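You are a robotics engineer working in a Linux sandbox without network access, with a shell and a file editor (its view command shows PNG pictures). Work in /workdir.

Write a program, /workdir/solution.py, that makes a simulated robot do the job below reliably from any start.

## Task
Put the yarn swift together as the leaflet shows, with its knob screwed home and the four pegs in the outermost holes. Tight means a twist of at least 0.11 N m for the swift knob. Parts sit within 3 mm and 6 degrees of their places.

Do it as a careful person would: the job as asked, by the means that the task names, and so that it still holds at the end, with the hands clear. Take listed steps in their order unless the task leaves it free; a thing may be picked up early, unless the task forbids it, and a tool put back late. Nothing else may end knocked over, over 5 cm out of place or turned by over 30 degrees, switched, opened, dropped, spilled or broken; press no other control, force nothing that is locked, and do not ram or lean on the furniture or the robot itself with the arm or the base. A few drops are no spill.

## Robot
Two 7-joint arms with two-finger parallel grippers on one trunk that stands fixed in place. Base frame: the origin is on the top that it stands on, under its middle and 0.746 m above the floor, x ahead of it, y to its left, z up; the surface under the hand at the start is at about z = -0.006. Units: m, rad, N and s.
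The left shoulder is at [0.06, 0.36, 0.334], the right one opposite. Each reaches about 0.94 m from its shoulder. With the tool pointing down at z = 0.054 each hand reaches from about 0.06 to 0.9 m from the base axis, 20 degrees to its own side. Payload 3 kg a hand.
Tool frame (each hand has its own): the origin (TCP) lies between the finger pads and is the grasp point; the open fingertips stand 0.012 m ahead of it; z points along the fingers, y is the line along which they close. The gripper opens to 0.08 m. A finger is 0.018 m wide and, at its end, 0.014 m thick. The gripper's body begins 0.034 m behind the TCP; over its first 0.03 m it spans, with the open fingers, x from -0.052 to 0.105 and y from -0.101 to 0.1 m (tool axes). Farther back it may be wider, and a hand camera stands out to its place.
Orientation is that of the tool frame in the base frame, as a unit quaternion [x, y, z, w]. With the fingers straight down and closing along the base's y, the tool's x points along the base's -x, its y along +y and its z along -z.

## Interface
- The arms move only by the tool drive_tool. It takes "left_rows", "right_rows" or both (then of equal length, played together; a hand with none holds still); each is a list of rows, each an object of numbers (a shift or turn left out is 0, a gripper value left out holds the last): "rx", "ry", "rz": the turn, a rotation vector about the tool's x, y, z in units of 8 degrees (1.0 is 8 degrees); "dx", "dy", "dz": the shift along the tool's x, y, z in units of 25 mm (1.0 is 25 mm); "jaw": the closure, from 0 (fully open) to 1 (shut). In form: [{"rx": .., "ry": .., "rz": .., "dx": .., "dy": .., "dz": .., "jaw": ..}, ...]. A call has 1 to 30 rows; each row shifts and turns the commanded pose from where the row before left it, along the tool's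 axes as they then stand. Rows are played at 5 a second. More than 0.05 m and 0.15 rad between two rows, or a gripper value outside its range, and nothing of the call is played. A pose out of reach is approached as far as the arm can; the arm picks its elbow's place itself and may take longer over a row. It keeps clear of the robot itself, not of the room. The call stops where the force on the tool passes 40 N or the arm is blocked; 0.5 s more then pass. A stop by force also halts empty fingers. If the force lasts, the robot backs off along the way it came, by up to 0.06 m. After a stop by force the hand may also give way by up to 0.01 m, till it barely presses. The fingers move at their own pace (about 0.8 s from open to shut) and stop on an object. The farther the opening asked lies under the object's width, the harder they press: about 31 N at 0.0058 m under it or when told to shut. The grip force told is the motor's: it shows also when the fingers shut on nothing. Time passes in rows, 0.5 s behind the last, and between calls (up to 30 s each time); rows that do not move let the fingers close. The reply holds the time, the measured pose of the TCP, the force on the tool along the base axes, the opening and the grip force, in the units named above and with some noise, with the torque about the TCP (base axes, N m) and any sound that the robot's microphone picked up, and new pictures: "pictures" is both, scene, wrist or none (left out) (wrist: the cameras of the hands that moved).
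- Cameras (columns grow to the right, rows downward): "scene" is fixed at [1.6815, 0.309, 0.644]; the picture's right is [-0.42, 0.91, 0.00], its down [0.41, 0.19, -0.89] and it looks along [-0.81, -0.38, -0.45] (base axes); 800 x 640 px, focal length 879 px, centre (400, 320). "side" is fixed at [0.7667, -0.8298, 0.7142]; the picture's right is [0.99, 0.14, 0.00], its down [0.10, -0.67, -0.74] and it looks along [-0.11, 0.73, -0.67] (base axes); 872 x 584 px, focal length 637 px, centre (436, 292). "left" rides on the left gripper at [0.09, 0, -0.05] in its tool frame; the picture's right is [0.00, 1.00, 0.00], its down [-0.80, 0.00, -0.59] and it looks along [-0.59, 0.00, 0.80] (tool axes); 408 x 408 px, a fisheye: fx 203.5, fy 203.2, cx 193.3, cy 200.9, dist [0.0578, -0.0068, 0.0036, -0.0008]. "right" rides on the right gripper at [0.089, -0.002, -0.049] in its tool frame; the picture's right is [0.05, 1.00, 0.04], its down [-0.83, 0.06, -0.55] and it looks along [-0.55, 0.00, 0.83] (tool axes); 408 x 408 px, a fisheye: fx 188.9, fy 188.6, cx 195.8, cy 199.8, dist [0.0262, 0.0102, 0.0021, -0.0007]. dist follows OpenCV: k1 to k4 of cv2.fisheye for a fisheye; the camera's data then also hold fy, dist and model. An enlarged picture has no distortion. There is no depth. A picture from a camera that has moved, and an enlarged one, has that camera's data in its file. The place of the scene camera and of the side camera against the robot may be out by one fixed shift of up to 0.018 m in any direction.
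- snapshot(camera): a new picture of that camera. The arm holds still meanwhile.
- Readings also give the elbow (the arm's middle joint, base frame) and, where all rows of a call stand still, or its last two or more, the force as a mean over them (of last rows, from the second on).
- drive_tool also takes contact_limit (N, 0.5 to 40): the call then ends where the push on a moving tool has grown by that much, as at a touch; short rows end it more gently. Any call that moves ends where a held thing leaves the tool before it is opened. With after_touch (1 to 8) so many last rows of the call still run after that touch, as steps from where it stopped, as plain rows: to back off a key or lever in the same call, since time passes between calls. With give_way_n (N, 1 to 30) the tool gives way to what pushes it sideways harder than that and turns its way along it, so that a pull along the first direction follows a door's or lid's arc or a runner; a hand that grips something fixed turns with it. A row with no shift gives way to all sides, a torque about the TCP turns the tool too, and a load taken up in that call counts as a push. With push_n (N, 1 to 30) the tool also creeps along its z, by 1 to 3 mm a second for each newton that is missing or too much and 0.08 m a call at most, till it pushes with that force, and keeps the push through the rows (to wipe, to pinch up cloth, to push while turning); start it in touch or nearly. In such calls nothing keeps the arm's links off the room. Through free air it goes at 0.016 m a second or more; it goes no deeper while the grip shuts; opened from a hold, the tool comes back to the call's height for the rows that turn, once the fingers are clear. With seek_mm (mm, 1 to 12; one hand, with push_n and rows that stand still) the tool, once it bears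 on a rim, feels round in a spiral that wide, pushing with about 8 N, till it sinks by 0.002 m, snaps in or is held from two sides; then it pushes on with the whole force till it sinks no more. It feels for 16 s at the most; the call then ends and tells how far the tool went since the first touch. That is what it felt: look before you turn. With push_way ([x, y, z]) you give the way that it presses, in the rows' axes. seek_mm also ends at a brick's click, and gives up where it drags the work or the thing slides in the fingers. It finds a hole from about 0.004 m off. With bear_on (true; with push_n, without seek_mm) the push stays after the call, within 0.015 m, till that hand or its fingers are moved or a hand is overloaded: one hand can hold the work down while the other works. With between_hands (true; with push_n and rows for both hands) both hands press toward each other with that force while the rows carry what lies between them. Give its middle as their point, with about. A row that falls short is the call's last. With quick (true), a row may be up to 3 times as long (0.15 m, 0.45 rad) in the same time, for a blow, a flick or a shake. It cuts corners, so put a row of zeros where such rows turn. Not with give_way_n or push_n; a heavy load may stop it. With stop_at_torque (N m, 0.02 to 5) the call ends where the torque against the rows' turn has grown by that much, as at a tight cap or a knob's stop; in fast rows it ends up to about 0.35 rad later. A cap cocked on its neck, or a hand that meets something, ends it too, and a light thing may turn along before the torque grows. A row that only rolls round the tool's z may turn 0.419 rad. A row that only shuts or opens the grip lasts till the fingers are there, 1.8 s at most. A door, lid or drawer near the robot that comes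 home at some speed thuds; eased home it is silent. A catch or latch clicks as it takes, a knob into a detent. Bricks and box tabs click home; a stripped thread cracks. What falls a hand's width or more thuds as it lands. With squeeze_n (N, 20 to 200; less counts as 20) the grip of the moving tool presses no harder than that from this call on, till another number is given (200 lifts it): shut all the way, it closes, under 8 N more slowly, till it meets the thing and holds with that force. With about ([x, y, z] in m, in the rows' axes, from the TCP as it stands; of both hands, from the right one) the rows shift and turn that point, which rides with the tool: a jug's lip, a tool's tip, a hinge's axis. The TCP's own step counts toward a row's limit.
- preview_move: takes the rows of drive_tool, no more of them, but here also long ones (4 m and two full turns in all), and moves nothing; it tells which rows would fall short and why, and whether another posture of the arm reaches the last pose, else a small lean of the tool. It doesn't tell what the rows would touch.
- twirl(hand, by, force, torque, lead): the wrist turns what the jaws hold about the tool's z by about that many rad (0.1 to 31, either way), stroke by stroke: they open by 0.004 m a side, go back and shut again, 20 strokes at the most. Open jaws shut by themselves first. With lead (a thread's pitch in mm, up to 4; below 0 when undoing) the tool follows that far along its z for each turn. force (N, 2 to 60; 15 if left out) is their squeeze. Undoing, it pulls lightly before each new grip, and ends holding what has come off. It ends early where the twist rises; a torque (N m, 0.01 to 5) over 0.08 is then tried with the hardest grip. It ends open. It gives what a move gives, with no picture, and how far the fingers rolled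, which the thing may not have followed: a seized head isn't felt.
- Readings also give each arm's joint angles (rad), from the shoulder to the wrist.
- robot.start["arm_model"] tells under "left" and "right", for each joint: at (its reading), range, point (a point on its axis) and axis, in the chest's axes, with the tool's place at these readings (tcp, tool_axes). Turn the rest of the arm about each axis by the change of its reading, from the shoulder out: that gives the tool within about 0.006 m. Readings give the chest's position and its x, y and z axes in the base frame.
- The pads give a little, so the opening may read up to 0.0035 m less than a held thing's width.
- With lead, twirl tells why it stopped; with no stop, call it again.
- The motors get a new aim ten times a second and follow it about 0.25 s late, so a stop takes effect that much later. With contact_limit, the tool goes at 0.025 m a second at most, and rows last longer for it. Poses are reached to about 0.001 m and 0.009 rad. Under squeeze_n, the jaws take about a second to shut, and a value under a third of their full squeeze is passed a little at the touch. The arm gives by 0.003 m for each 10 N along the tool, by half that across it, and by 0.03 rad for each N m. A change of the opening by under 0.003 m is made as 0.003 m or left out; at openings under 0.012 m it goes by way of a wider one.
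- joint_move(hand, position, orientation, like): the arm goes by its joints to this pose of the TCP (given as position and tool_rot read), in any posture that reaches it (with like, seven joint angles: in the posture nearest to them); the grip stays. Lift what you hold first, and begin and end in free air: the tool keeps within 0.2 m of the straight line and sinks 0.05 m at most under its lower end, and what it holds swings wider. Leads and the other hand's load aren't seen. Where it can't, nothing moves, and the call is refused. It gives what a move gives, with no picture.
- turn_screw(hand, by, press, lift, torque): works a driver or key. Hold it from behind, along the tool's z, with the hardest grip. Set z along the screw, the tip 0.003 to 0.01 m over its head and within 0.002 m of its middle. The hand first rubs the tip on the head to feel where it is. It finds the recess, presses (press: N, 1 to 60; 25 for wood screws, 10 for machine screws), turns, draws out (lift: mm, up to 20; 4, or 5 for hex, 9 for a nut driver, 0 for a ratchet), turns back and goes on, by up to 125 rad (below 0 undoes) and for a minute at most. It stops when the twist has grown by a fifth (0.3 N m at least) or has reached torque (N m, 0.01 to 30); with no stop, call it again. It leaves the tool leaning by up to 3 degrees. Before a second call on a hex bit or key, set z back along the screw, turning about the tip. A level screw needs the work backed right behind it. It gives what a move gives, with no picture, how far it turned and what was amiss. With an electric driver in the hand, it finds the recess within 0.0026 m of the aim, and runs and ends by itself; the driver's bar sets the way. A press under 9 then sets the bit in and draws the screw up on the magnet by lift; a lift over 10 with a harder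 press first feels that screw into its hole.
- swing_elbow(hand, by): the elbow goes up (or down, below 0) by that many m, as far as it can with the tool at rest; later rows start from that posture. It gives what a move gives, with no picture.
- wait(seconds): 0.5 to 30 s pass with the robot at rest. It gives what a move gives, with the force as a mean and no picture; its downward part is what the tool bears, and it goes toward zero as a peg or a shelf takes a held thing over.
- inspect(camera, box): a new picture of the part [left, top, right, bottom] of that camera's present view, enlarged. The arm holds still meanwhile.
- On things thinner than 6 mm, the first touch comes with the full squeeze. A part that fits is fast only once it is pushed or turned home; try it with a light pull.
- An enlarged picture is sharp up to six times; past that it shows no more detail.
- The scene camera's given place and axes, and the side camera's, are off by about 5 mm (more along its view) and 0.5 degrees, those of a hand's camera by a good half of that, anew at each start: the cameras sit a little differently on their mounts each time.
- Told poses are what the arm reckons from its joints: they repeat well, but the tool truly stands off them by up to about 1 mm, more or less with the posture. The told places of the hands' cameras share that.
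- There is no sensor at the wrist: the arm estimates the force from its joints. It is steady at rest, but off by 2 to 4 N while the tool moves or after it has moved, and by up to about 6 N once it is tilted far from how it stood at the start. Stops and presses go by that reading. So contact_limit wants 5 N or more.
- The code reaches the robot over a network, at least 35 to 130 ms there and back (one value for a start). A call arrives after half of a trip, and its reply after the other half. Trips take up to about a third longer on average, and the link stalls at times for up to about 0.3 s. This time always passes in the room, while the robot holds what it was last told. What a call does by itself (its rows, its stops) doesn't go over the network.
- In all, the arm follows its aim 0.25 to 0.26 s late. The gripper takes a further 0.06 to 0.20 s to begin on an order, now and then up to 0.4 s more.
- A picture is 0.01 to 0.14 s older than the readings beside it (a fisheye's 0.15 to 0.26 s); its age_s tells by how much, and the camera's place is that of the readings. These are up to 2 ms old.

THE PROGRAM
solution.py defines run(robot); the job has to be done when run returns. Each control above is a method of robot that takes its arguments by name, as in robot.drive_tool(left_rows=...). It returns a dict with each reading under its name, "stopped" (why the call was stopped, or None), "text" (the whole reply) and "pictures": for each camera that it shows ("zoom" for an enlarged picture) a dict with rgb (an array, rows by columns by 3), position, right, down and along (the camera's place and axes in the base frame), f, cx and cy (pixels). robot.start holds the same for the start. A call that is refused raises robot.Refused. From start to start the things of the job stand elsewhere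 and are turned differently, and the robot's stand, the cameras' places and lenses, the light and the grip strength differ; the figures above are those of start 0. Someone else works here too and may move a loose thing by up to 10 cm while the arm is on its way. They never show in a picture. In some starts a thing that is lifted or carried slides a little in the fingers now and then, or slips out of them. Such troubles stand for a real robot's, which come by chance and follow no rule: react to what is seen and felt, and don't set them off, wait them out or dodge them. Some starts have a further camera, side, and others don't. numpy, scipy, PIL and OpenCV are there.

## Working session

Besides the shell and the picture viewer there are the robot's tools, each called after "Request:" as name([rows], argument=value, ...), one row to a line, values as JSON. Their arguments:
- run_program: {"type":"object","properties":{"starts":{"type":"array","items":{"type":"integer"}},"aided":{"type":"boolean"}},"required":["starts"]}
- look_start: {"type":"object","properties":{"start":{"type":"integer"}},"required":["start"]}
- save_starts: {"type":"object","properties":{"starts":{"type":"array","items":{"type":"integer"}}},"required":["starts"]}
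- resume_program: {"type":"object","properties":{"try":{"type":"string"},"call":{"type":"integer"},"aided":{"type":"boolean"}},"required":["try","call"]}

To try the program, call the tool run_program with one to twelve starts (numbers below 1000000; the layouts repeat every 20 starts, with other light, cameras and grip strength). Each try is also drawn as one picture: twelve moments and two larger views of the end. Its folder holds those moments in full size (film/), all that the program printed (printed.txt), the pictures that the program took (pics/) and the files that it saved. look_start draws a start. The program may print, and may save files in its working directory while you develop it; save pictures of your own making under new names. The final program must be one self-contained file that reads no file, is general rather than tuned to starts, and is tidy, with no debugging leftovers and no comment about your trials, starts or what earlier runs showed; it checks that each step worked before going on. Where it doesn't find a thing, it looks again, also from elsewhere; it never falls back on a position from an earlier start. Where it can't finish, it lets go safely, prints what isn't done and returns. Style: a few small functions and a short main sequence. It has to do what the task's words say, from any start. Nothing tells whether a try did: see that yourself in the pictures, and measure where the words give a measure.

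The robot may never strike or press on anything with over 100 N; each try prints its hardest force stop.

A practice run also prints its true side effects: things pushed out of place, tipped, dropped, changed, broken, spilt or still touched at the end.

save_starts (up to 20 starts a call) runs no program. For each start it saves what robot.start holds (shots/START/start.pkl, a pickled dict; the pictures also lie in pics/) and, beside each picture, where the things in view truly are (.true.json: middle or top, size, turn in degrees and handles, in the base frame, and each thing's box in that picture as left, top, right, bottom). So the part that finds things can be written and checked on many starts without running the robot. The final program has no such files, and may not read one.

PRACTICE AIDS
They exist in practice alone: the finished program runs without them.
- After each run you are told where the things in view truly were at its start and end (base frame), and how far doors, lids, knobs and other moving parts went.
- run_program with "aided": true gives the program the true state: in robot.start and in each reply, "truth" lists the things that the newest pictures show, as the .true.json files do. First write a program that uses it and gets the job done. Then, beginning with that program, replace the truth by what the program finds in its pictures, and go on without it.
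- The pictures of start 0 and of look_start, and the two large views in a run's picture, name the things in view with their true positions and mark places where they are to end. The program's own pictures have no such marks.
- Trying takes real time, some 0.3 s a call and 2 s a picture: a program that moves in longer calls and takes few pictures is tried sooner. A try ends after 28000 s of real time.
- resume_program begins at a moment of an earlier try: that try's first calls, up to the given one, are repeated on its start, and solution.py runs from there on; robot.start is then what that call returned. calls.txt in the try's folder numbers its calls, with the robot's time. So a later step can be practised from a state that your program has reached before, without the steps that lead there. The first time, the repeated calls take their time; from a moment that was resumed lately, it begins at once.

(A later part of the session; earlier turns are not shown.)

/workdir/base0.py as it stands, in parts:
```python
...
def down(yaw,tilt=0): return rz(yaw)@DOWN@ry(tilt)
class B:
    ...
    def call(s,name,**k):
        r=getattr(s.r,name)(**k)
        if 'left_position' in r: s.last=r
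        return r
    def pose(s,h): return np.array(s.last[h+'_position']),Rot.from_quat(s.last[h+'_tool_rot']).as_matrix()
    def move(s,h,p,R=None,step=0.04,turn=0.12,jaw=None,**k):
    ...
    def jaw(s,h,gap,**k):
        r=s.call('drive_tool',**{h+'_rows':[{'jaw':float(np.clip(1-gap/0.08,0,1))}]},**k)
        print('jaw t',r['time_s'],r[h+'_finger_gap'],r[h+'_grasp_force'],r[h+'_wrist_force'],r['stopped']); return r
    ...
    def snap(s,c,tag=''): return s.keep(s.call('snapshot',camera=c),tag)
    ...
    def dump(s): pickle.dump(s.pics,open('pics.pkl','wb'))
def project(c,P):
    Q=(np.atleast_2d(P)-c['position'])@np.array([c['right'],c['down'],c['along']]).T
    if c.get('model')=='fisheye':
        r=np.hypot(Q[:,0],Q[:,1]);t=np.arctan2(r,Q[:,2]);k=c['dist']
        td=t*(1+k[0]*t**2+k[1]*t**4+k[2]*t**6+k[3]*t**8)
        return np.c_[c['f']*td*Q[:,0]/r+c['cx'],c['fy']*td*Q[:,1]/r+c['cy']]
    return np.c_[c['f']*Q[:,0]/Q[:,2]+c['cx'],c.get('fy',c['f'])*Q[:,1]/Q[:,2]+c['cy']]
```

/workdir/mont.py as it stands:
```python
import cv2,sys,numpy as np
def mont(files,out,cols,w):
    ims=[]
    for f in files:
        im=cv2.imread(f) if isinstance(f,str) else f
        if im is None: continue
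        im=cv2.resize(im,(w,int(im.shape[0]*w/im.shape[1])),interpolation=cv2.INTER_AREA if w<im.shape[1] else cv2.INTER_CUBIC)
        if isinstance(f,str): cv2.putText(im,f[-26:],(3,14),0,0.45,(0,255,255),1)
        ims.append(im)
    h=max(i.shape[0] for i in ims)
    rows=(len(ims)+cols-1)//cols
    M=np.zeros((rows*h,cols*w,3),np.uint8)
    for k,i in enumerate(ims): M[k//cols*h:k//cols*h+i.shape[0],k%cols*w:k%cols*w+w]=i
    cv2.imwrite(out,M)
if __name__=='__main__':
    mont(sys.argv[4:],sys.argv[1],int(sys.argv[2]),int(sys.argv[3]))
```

View /workdir/v/a.png

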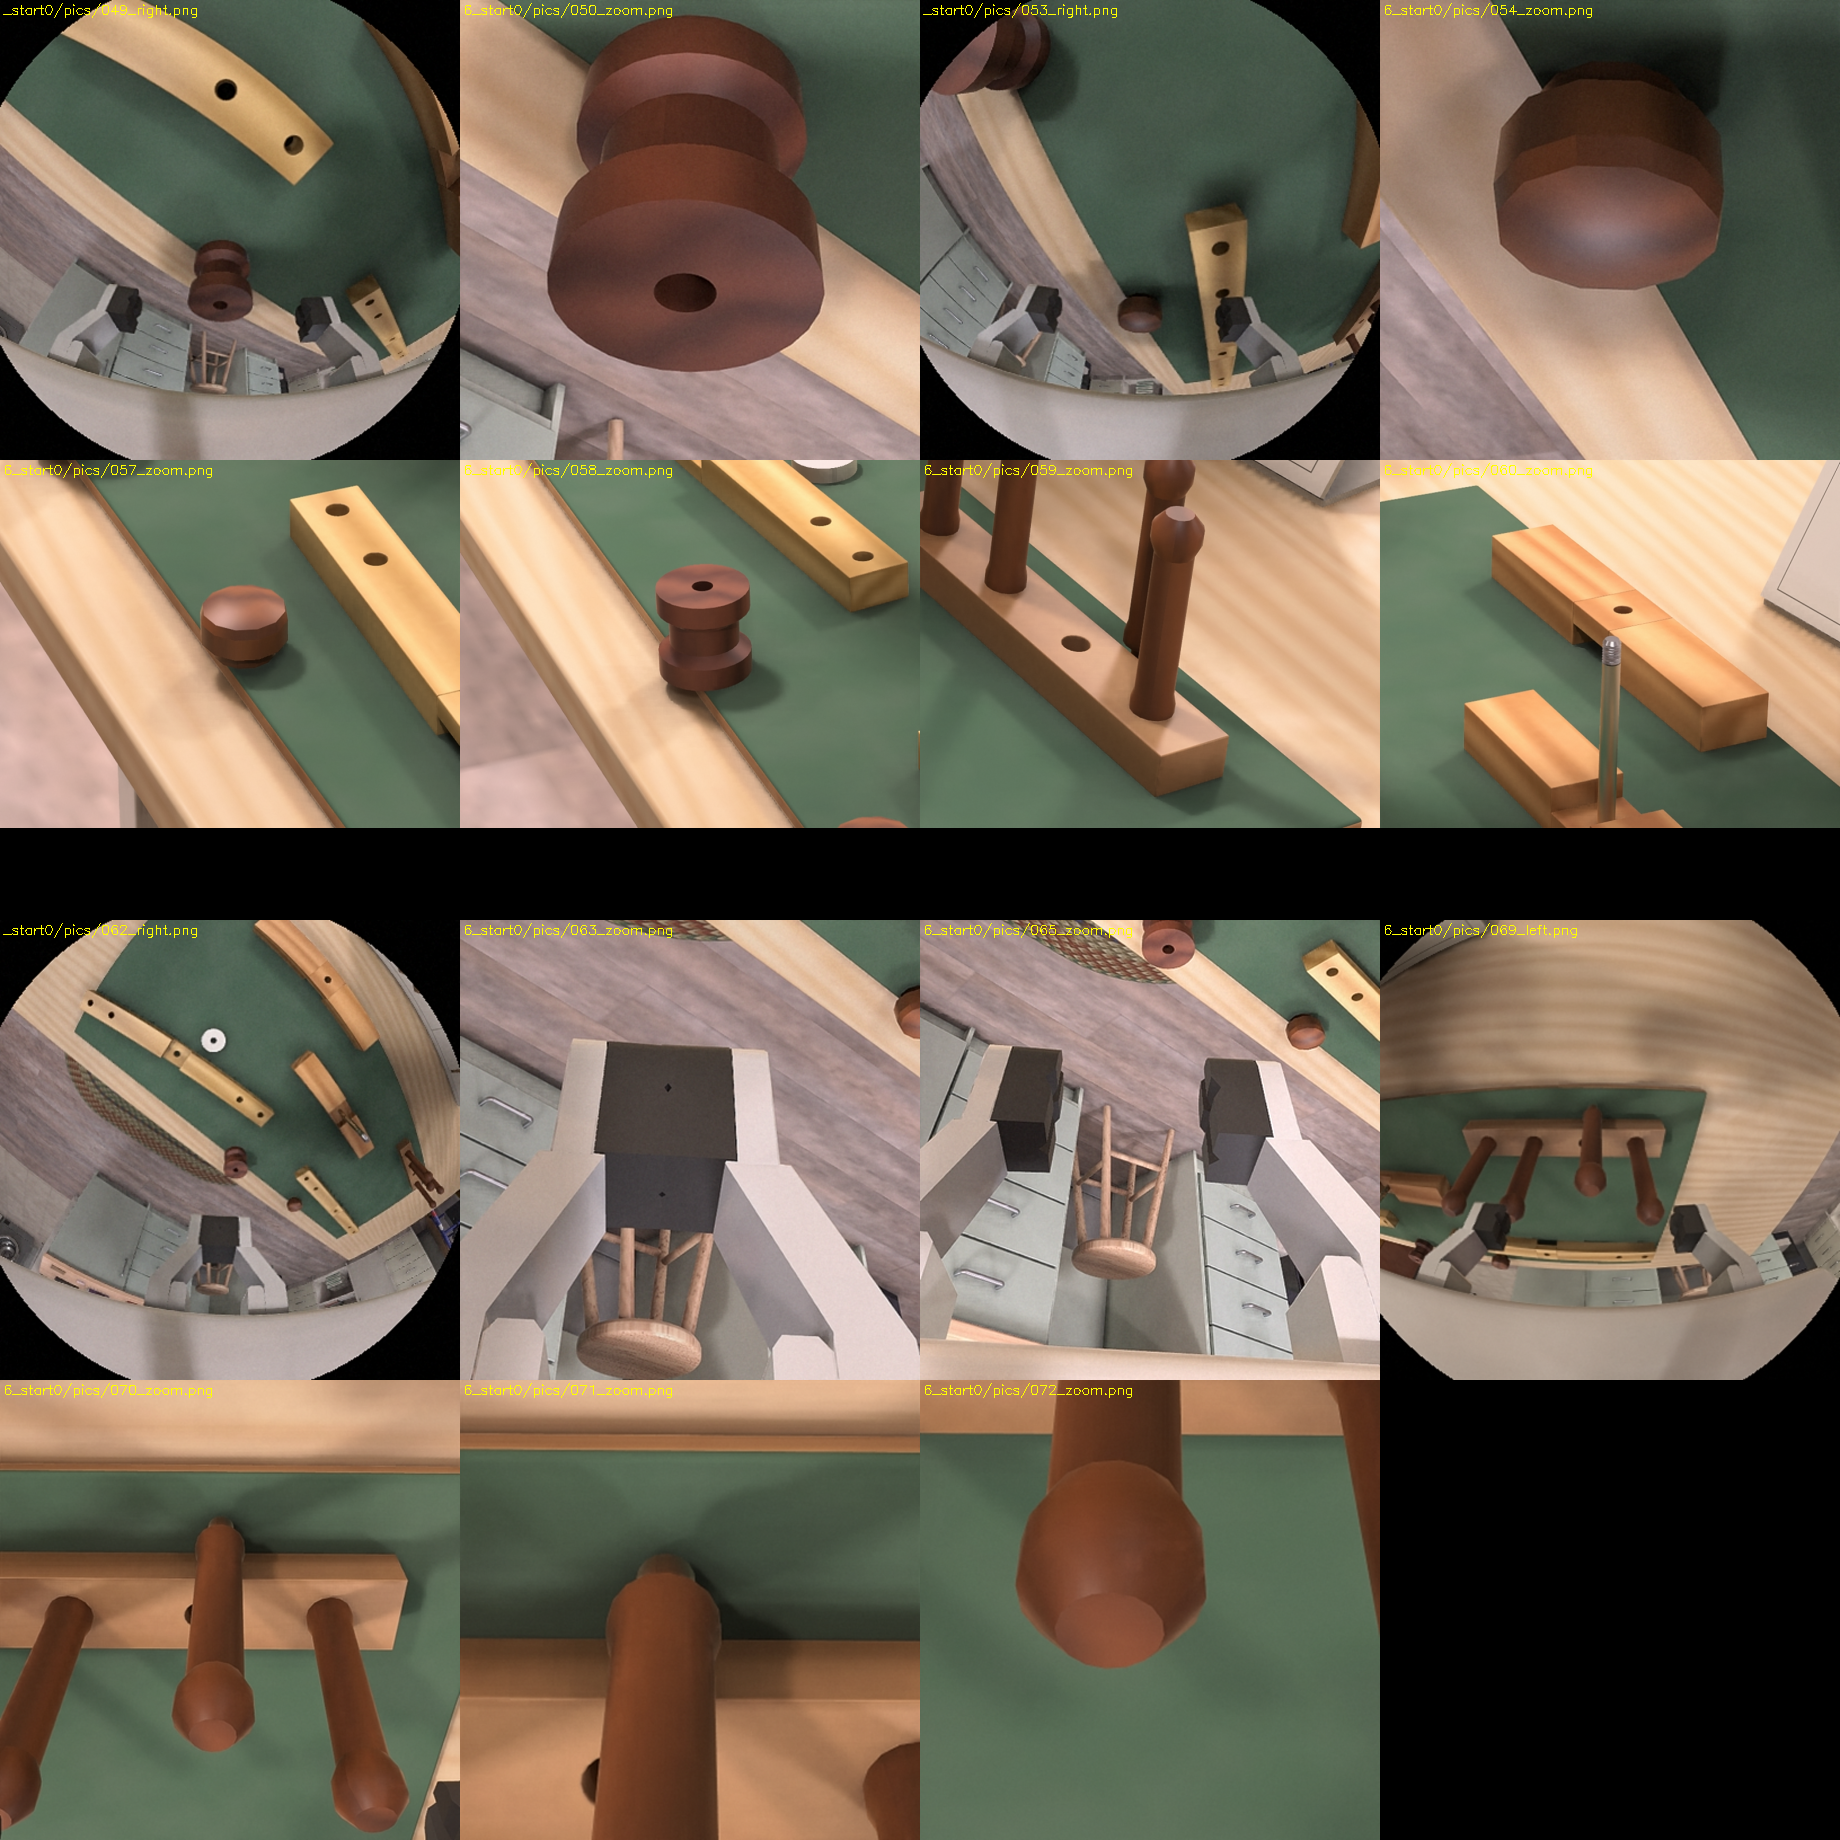

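```bash
cd /workdir; df -h . | tail -1; cat base0.py - > solution.py <<'E'
def run(robot):
    b=B(robot)
    TT=robot.start['truth']
    T={t['name']:t for t in TT}
    sp=T['spindle foot']; c=np.array(sp['centre']); yaw=np.radians(sp['yaw']); z0,z1=sp['foot_top_z']
    def zoom(h,P,r,tag):
        p,R=b.pose(h); c0=robot.start['pictures'][h]
        p0=np.array(robot.start[h+'_position']);R0=Rot.from_quat(robot.start[h+'_tool_rot']).as_matrix()
        D=R@R0.T
        cam=dict(c0,position=p+D@(c0['position']-p0),right=D@c0['right'],down=D@c0['down'],along=D@c0['along'])
        u,v=project(cam,P)[0]; w=max(30,200*np.arctan(r/np.linalg.norm(P-cam['position'])))
        b.zoom(h,[max(0,u-w),max(0,v-w),min(408,u+w),min(408,v+w)],tag); b.pics[-1]['hand']=h; b.pics[-1]['gap']=b.last[h+'_finger_gap']
    def go(h,p,R=None):
        b.move(h,p,R); b.call('wait',seconds=0.5)
    def fingers(h):
        p,R=b.pose(h); g=b.last[h+'_finger_gap']
        for s in ((-1,1) if g>0.03 else (0,)): zoom(h,p+R@[0,s*(g/2+0.006),0],0.022,'finger')
    go('left',[0.5,0.45,0.35])
    for h in ('left','right'):
        fingers(h); b.jaw(h,0.016); b.call('wait',seconds=0.5); fingers(h); b.jaw(h,0.08)
    for y,t,z in ((-70,0,0.14),(-70,0,0.24),(10,0,0.14),(10,25,0.14),(10,-25,0.14),(100,0,0.14),(180,0,0.14)):
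        go('right',[c[0],c[1],z],down(np.radians(y),np.radians(t)))
        zoom('right',np.array([c[0],c[1],z1-0.005]),0.015,'spindle foot')
        zoom('right',np.array([c[0],c[1],z0+0.02]),0.10,'spindle foot')
    b.move('right',[c[0],c[1],0.2],down(1.5))
    things=[T['turned spacer'],T['nylon ring'],T['swift knob'],[t for t in TT if t['name']=='swift arm' and t['tilt']==0][0]]
    for t in things:
        P=np.array(t['centre'])
        b.move('right',[P[0],P[1],0.2],down(0.3))
        for y,tl in ((-60,0),(30,-25),(120,10)):
            R=down(np.radians(y),np.radians(tl))
            go('right',P+[0,0,0.11 if 'knob' in t['name'] else 0.06]+R[:,0]*[0.02,0.02,0],R)
            zoom('right',P,0.03,t['name'])
            if 'arm' in t['name']:
                a=np.radians(t['yaw'])
                for s in (-1,1):
                    try: zoom('right',P+s*0.13*np.array([np.cos(a),np.sin(a),0]),0.04,t['name'])
                    except robot.Refused as e: print(e)
        b.move('right',[P[0],P[1],0.2],down(0.3))
    # knob in the right hand, peg in the left
    P=np.array(T['swift knob']['centre'])
    R=down(yaw+np.pi); b.move('right',[P[0],P[1],0.2],down(yaw)); R=down(yaw)
    b.move('right',[P[0],P[1],0.2],down(yaw+0.6))
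    b.jaw('right',0.05); b.move('right',P+[0,0,0.008],step=0.02); b.jaw('right',0); go('right',[P[0],P[1],0.25]); zoom('right',b.pose('right')[0],0.03,'held knob')
    go('right',[0.55,-0.12,0.42],down(np.pi/2,np.radians(-40)))
    P=np.array([t['centre'] for t in TT if t['name']=='skein peg'][3])
    b.move('left',[P[0],P[1],0.3],down(yaw-np.pi/2)); b.jaw('left',0.03); b.move('left',[P[0],P[1],P[2]+0.024],step=0.02); b.jaw('left',0)
    b.move('left',[P[0],P[1],P[2]+0.03],step=0.004);b.move('left',[P[0],P[1],P[2]+0.05],step=0.004); go('left',[P[0],P[1],0.3])
    p,R=b.pose('left'); zoom('left',p+R@[0,0,0.02],0.05,'held peg'); zoom('left',p+R@[0,0,0.06],0.02,'held peg')
    go('left',[0.55,0.06,0.40],down(-np.pi/2,np.radians(-10)))
    zoom('left',b.pose('right')[0],0.03,'other knob')
    p,R=b.pose('left'); zoom('right',p+R@[0,0,0.024],0.055,'other peg');zoom('right',p+R@[0,0,0.055],0.03,'other peg')
    b.snap('scene','hands');b.snap('side','hands')
    b.dump()
E
```

```text
/dev/vda        252G  1.6G   80G   2% /
```

Request:
run_program(starts=[3,7], aided=true)

```text
start 3: the program ran to its end; ended at 156 s after 120 calls; force stops 0; side effects: swift peg3 is still touched; picture: runs/007_start3/film.png
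truly, at the start (base frame, m): cross foot middle [0.356, -0.204, 0.011], turned 45.0 degrees; turned spacer middle [0.584, -0.349, 0.019], turned 52.0 degrees; swift arm middle [0.504, -0.389, 0.008], turned -112.0 degrees; swift arm middle [0.726, -0.024, 0.008], turned -115.0 degrees; nylon ring middle [0.384, -0.461, 0.003], turned 42.0 degrees; skein peg middle [0.548, 0.077, 0.049], turned 59.0 degrees; skein peg middle [0.57, 0.115, 0.049], turned 7.0 degrees; skein peg middle [0.593, 0.153, 0.049], turned 177.0 degrees; skein peg middle [0.615, 0.191, 0.049], turned -70.0 degrees; swift knob middle [0.61, -0.076, 0.01], turned 109.0 degrees; spindle foot middle [0.515, -0.132, 0.049], turned 59.0 degrees; green project board middle [0.545, -0.149, 0.004], turned 59.0 degrees; yarn swift leaflet middle [0.227, 0.046, 0.124], turned 64.0 degrees
truly, at the end (base frame, m): cross foot middle [0.356, -0.204, 0.011], turned 45.0 degrees; turned spacer middle [0.584, -0.349, 0.019], turned 52.0 degrees; swift arm middle [0.504, -0.389, 0.008], turned -112.0 degrees; swift arm middle [0.726, -0.024, 0.008], turned -115.0 degrees; nylon ring middle [0.384, -0.461, 0.003], turned 42.0 degrees; skein peg middle [0.548, 0.077, 0.049], turned 59.0 degrees; skein peg middle [0.57, 0.115, 0.049], turned 7.0 degrees; skein peg middle [0.593, 0.153, 0.049], turned 177.0 degrees; skein peg middle [0.55, 0.055, 0.377], turned -130.0 degrees; swift knob middle [0.61, -0.076, 0.01], turned 109.0 degrees; spindle foot middle [0.515, -0.132, 0.049], turned 59.0 degrees; green project board middle [0.545, -0.149, 0.004], turned 59.0 degrees; yarn swift leaflet middle [0.252, 0.039, 0.124], turned 65.0 degrees
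8 err [0.7 0.8 0.3] [-0.24 -0.05  0.28] F [0.2, 0.1, -0.1] gap 0.08 0.0
move t 81.8 err [-0.8 -0.9 -0.1] [-0.1  -0.13 -0.28] F [-0.3, 0.6, -0.4] gap 0.08 0.0
move t 84.8 err [-2.4  0.4  1.5] [ 0.03 -0.23  0.3 ] F [-1.8, 1.1, -0.6] gap 0.08 0.0
move t 87.8 err [0.4 0.6 0.3] [-0.1   0.06 -0.26] F [0.3, 1.5, 0.5] gap 0.08 0.0
move t 92.4 err [-0.  -0.  -0.8] [ 0.25  0.1  -0.16] F [1.5, 0.7, -1.6] gap 0.08 0.0
move t 96.9 err [-0.  -0.4  0.2] [-0.17  0.03  0.02] F [-0.8, 1.3, -0.3] gap 0.08 0.0
move t 101.7 err [0.6 0.  0.3] [ 0.06  0.36 -0.05] F [-0.5, 0.7, -1.0] gap 0.08 0.0
move t 104.3 err [ 0.8 -0.8 -1.4] [ 0.13 -0.1   0.3 ] F [0.3, 2.6, -1.3] gap 0.08 0.0
move t 107.3 err [ 0.7  0.9 -0.3] [-0.1   0.06 -0.  ] F [-1.3, 0.2, 0.7] gap 0.08 0.0
STOP stopped in row 14 (right hand): the arm was blocked (upper arm on something outside); the commanded pose is now the measured one
move t 113.1 err [1.2 4.5 0.8] [ 0.97 -0.15 -1.44] F [-0.1, 2.5, -0.9] gap 0.08 0.0
STOP stopped in row 5 (right hand): the arm was blocked (upper arm on something outside); the commanded pose is now the measured one
move t 116.8 err [-18.8  12.    1.8] [ 30.78  -7.64 -69.64] F [0.3, 2.0, -1.4] gap 0.08 0.2
move t 119.9 err [-0.7 -0.3  0.5] [-0.24  0.08  0.06] F [1.1, 1.3, 0.8] gap 0.08 0.0
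move t 123.1 err [ 1.  -0.6  0.9] [ 0.52 -0.23  0.08] F [-0.8, 2.3, -1.0] gap 0.08 0.1
move t 124.8 err [0.1 0.3 0.6] [-0.09  0.24  0.03] F [-0.2, 2.6, 0.8] gap 0.08 0.1
jaw t 126.0 0.0499 0.2 [-0.2, 2.8, 0.8] None
STOP stopped in row 9 (right hand): the arm was blocked (upper arm on something outside); the commanded pose is now the measured one
move t 129.1 err [ 1.4  2.5 60.5] [0.65 0.02 0.08] F [0.2, 1.3, -0.6] gap 0.0499 0.1
jaw t 131.2 0.0 23.8 [0.3, 0.9, -0.1] None
move t 132.8 err [ 0.2 -0.5  0.4] [0. 0. 0.] F [-1.3, 2.1, 0.0] gap 0.0 23.7
move t 135.8 err [-0.8  0.2 -0.1] [-0.21 -0.2  -0.16] F [-0.7, 2.2, -1.3] gap 0.0 23.9
move t 140.0 err [-0.1  0.6  0.7] [0.   0.   0.15] F [-0.4, 0.8, -0.8] gap 0.08 0.1
jaw t 142.1 0.0304 0.1 [-0.3, 0.8, -0.7] None
move t 145.1 err [-0.4  0.3 -1.5] [0. 0. 0.] F [0.2, 0.3, 0.0] gap 0.0304 0.1
jaw t 146.3 0.0138 33.2 [0.3, 0.1, 0.1] None
move t 147.3 err [ 0.  -0.4  0.3] [0. 0. 0.] F [0.1, 1.1, -0.3] gap 0.0138 33.1
move t 148.9 err [ 0.2 -0.1  0. ] [0. 0. 0.] F [1.4, 1.5, -2.0] gap 0.0138 32.9
move t 150.9 err [0.5 0.2 0.6] [0. 0. 0.] F [0.1, 1.5, -0.7] gap 0.0138 32.9
move t 154.5 err [-0.4 -0.7 -1. ] [-0.06 -0.04 -0.4 ] F [0.6, -0.4, -1.9] gap 0.0138 33.3

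start 7: the program crashed; ended at 121 s after 117 calls; force stops 0; side effects: swift peg3 is still touched; picture: runs/007_start7/film.png
truly, at the start (base frame, m): cross foot middle [0.395, -0.12, 0.012], turned 63.0 degrees; turned spacer middle [0.719, -0.246, 0.023], turned 123.0 degrees; swift arm middle [0.578, -0.323, 0.012], turned -129.0 degrees; swift arm middle [0.835, 0.004, 0.012], turned -127.0 degrees; nylon ring middle [0.479, -0.355, 0.007], turned -153.0 degrees; skein peg middle [0.67, 0.125, 0.054], turned 53.0 degrees; skein peg middle [0.697, 0.161, 0.054], turned 53.0 degrees; skein peg middle [0.724, 0.197, 0.054], turned -157.0 degrees; skein peg middle [0.736, 0.255, 0.052], turned 103.0 degrees; swift knob middle [0.696, 0.036, 0.015], turned 138.0 degrees; spindle foot middle [0.615, -0.084, 0.054], turned 53.0 degrees; green project board middle [0.643, -0.105, 0.008], turned 53.0 degrees; yarn swift leaflet middle [0.301, 0.062, 0.128], turned 56.0 degrees
truly, at the end (base frame, m): cross foot middle [0.395, -0.12, 0.012], turned 63.0 degrees; turned spacer middle [0.719, -0.246, 0.023], turned 123.0 degrees; swift arm middle [0.578, -0.323, 0.012], turned -129.0 degrees; swift arm middle [0.835, 0.004, 0.012], turned -127.0 degrees; nylon ring middle [0.479, -0.355, 0.007], turned -153.0 degrees; skein peg middle [0.67, 0.125, 0.054], turned 53.0 degrees; skein peg middle [0.697, 0.161, 0.054], turned 53.0 degrees; skein peg middle [0.724, 0.197, 0.054], turned -157.0 degrees; skein peg middle [0.55, 0.056, 0.376], turned 49.0 degrees; swift knob middle [0.696, 0.036, 0.015], turned 138.0 degrees; spindle foot middle [0.615, -0.084, 0.054], turned 53.0 degrees; green project board middle [0.643, -0.105, 0.008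], turned 53.0 degrees; yarn swift leaflet middle [0.301, 0.062, 0.128], turned 56.0 degrees
 -0.6] gap 0.08 0.0
move t 95.5 err [  -2.6  -13.3 -124.2] [-2.58 -8.83 64.22] F [-0.1, 1.3, -0.9] gap 0.08 0.1
move t 96.3 err [-118.6 -360.4 -121.2] [ 0.25 -9.32 27.42] F [0.3, -0.1, -1.3] gap 0.08 0.1
move t 97.1 err [-116.8 -351.7 -119.1] [ 2.8  -8.75 -6.72] F [0.3, 0.2, -0.4] gap 0.08 0.0
jaw t 98.2 0.0499 0.1 [1.1, 0.4, -0.4] None
move t 99.4 err [-106.5 -315.4   50.1] [ 0.25 -0.84  0.08] F [0.4, -0.3, 0.1] gap 0.0499 0.1
jaw t 100.8 0.0 27.9 [0.4, -0.2, 0.0] None
move t 101.6 err [-104.8 -307.3 -173.2] [-0.04 -0.48 -0.01] F [0.2, -1.5, -0.9] gap 0.0 28.4
move t 103.5 err [  37.1 -144.3 -327.9] [-34.44  -7.09 -11.89] F [0.6, 0.7, -0.2] gap 0.0 28.3
move t 106.7 err [ 1.2 -0.6  0.2] [ 0.07 -0.15  0.02] F [2.0, 0.5, -0.2] gap 0.08 0.1
jaw t 107.9 0.0304 0.1 [1.6, 0.7, -1.1] None
move t 110.9 err [0.6 0.3 1. ] [ 0.11 -0.04  0.  ] F [1.4, -0.1, 0.1] gap 0.0304 0.1
jaw t 111.9 0.0139 35.9 [1.6, -0.4, 0.1] None
move t 112.8 err [ 0.2  0.4 -0.1] [0. 0. 0.] F [1.2, -0.8, -0.8] gap 0.0139 35.6
move t 114.6 err [-0.1 -0.5  0.6] [0. 0. 0.] F [1.1, -1.4, -1.6] gap 0.0139 36.6
move t 116.2 err [-0.6  0.   0. ] [0.04 0.11 0.  ] F [2.4, -0.2, 0.2] gap 0.0139 36.1
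move t 119.8 err [-0.2 -0.3 -0.1] [0.02 0.25 0.06] F [3.0, 0.4, -0.2] gap 0.0139 36.4
Traceback (most recent call last):
  File "solution.py", line 99, in run
    p,R=b.pose('left'); zoom('right',p+R@[0,0,0.024],0.055,'other peg');zoom('right',p+R@[0,0,0.055],0.03,'other peg')
                        ~~~~^^^^^^^^^^^^^^^^^^^^^^^^^^^^^^^^^^^^^^^^^^^
  File "solution.py", line 59, in zoom
    b.zoom(h,[max(0,u-w),max(0,v-w),min(408,u+w),min(408,v+w)],tag); b.pics[-1]['hand']=h; b.pics[-1]['gap']=b.last[h+'_finger_gap']
    ~~~~~~^^^^^^^^^^^^^^^^^^^^^^^^^^^^^^^^^^^^^^^^^^^^^^^^^^^^^^^^^
  File "solution.py", line 39, in zoom
    def zoom(s,c,box,tag=''): return s.keep(s.call('inspect',camera=c,box=box),tag)
                                            ~~~~~~^^^^^^^^^^^^^^^^^^^^^^^^^^^^
  File "solution.py", line 10, in call
    r=getattr(s.r,name)(**k)
Refused: 463.1132180581676 is not a number from 0 to 408
```

```bash
cd /workdir; ls runs
```

```text
003_start17
005_start0
006_start0
007_start3
007_start7
```

```bash
cd /workdir; cut -c1-110 runs/007_start7/printed.txt | sed -n 6,32p
```

```text
move t 14.5 err [-0.7 -0.1 -0.1] [-0.19  0.13 -0.05] F [-0.9, -0.6, 0.3] gap 0.08 0.0
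move t 16.9 err [-0.1 -0.6  0.6] [-0.09  0.07  0.11] F [-0.5, -1.1, -0.5] gap 0.08 0.1
move t 21.2 err [ 0.4 -0.3 -0.4] [ 0.    0.   -0.24] F [0.2, 0.0, 0.5] gap 0.08 0.1
move t 23.8 err [-0.7 -0.4  0.4] [ 0.47 -0.15  0.01] F [-0.8, 0.5, 0.0] gap 0.08 0.1
move t 27.2 err [0.8 1.4 0.5] [-0.19  0.29  0.3 ] F [0.0, 0.3, -1.4] gap 0.08 0.0
move t 31.8 err [-0.4 -0.1 -0.7] [ 0.25 -0.06  0.23] F [-0.1, -0.7, -0.7] gap 0.08 0.1
move t 36.0 err [-0.9 -0.5 -0.2] [-0.11 -0.34  0.11] F [0.8, 0.6, 0.3] gap 0.08 0.1
move t 40.6 err [ 0.9  0.5 -0.5] [ 0.16 -0.01  0.17] F [-1.0, 0.6, -0.3] gap 0.08 0.0
move t 43.6 err [ 0.7 -0.7  0.8] [-0.15  0.21 -0.17] F [0.1, -0.4, -0.4] gap 0.08 0.1
move t 46.6 err [-0.5  1.1 -0.3] [ 0.27  0.24 -0.  ] F [-0.7, 0.0, -0.7] gap 0.08 0.1
move t 51.2 err [-0.7  0.7 -0.2] [-0.28 -0.3  -0.05] F [-0.6, 0.1, -0.9] gap 0.08 0.1
move t 55.7 err [ 0.3 -0.1  0.1] [ 0.18 -0.03  0.14] F [-0.5, -0.5, -0.7] gap 0.08 0.1
move t 60.4 err [ 0.3 -0.1 -0.1] [-0.23 -0.03  0.06] F [0.1, -0.6, -0.1] gap 0.08 0.1
move t 62.4 err [-0.7 -0.3  1.1] [ 0.02 -0.11  0.17] F [0.1, -0.1, -0.3] gap 0.08 0.1
move t 65.3 err [-0.5  0.6 -1.1] [-0.07  0.57 -0.26] F [0.0, -0.1, 0.8] gap 0.08 0.0
move t 69.9 err [-0.3 -0.   0.4] [ 0.38 -0.5  -0.03] F [-0.1, 0.8, 0.0] gap 0.08 0.0
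move t 74.4 err [0.4 0.4 0. ] [-0.25  0.33 -0.17] F [0.0, -0.7, -0.4] gap 0.08 0.0
move t 77.1 err [   5.6  -13.3 -101.4] [-8.69  2.82 76.97] F [0.2, 0.3, 0.2] gap 0.08 0.0
move t 77.9 err [-207.6 -395.6  -97.9] [-8.5   1.71 75.44] F [-0.3, -0.7, -1.4] gap 0.08 0.1
move t 78.7 err [-194.9 -404.3  -20. ] [ -8.13   7.92 149.  ] F [-0.5, -0.9, -1.0] gap 0.08 0.1
move t 80.6 err [-177.  -352.2  -20.7] [-29.33  11.55  52.68] F [0.6, 0.1, -0.4] gap 0.08 0.0
move t 82.5 err [-198.5 -335.5  -20.7] [  6.57  -4.77 -33.15] F [0.3, -0.2, 0.1] gap 0.08 0.1
move t 84.4 err [-187.1 -347.9  -95.6] [-8.26 -2.36 67.9 ] F [-1.1, 0.7, -0.8] gap 0.08 0.1
move t 85.2 err [-67.7  10.5 -94.7] [-8.26 -2.23 66.35] F [-0.8, 1.0, -0.6] gap 0.08 0.1
move t 86.2 err [-55.4  -6.5  30.4] [ -9.76   3.12 132.94] F [0.8, 0.4, -0.5] gap 0.08 0.1
move t 89.6 err [-0.2 -0.6 -0.7] [-0.22  0.21 -0.35] F [0.0, 0.3, -1.2] gap 0.08 0.0
move t 93.4 err [-11.7   3.3  -1.9] [ 15.1   -4.84 -34.21] F [0.5, -0.2, -0.6] gap 0.08 0.0
```

View /workdir/runs/007_start3/film.png

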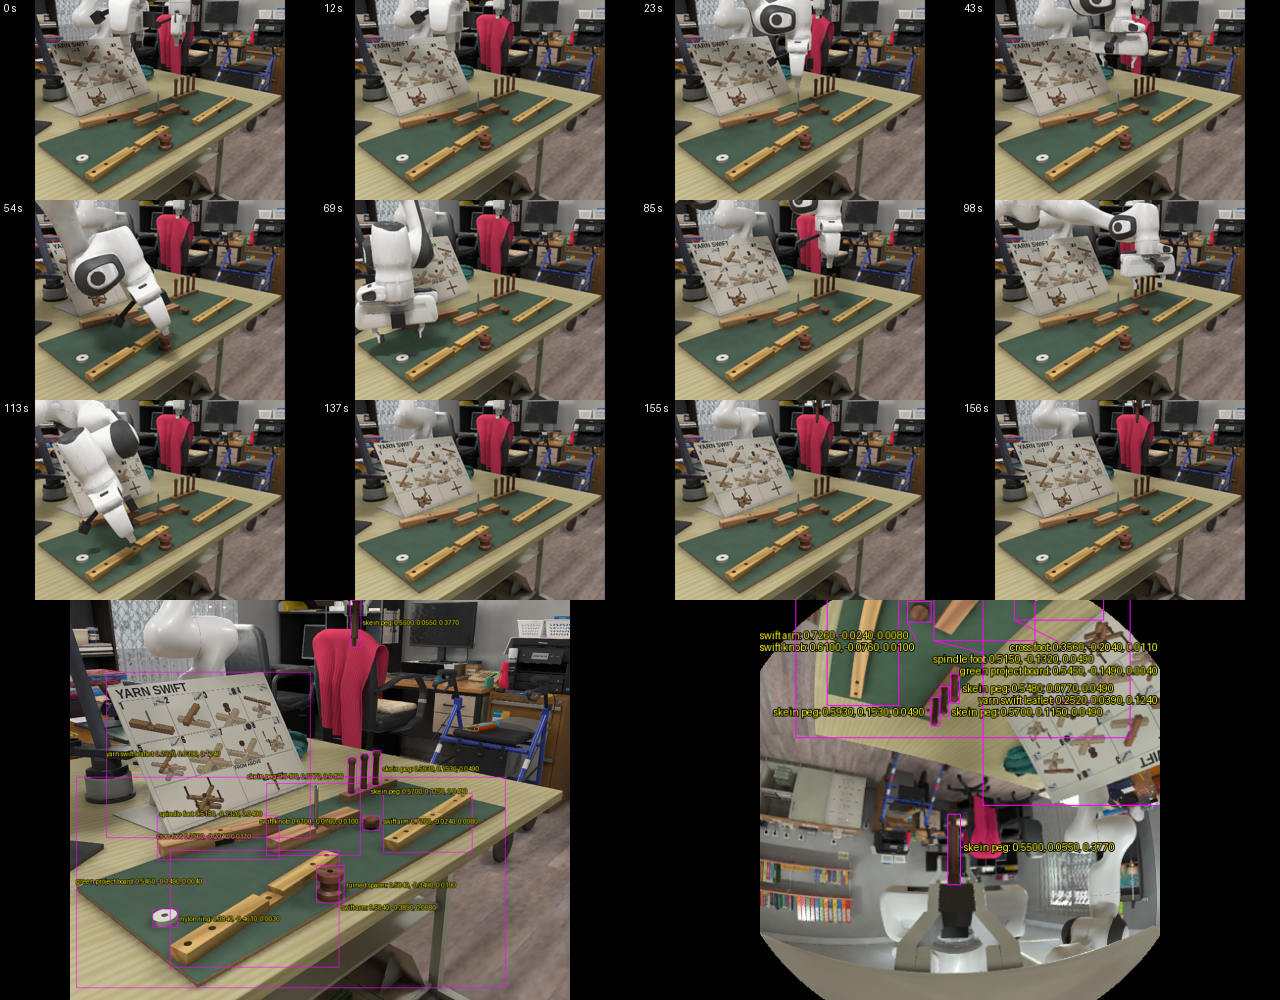

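```bash
cd /workdir; python3 -c "
import pickle,cv2
from mont import mont
P=pickle.load(open('runs/007_start3/pics.pkl','rb'))
print([(i,p['tag']) for i,p in enumerate(P)])
idx=[0,1,2,6,7,15,20,22,23,30,31,39,40,42,43]
mont([P[i]['rgb'][...,::-1].copy() for i in idx],'v/a.png',5,380)
"
```

```text
[(0, 'finger'), (1, 'finger'), (2, 'finger'), (3, 'finger'), (4, 'finger'), (5, 'finger'), (6, 'spindle foot'), (7, 'spindle foot'), (8, 'spindle foot'), (9, 'spindle foot'), (10, 'spindle foot'), (11, 'spindle foot'), (12, 'spindle foot'), (13, 'spindle foot'), (14, 'spindle foot'), (15, 'spindle foot'), (16, 'spindle foot'), (17, 'spindle foot'), (18, 'spindle foot'), (19, 'spindle foot'), (20, 'turned spacer'), (21, 'turned spacer'), (22, 'turned spacer'), (23, 'nylon ring'), (24, 'nylon ring'), (25, 'nylon ring'), (26, 'swift knob'), (27, 'swift knob'), (28, 'swift knob'), (29, 'swift arm'), (30, 'swift arm'), (31, 'swift arm'), (32, 'swift arm'), (33, 'swift arm'), (34, 'swift arm'), (35, 'swift arm'), (36, 'swift arm'), (37, 'swift arm'), (38, 'held knob'), (39, 'held peg'), (40, 'held peg'), (41, 'other knob'), (42, 'other peg'), (43, 'other peg'), (44, 'hands'), (45, 'hands')]
```

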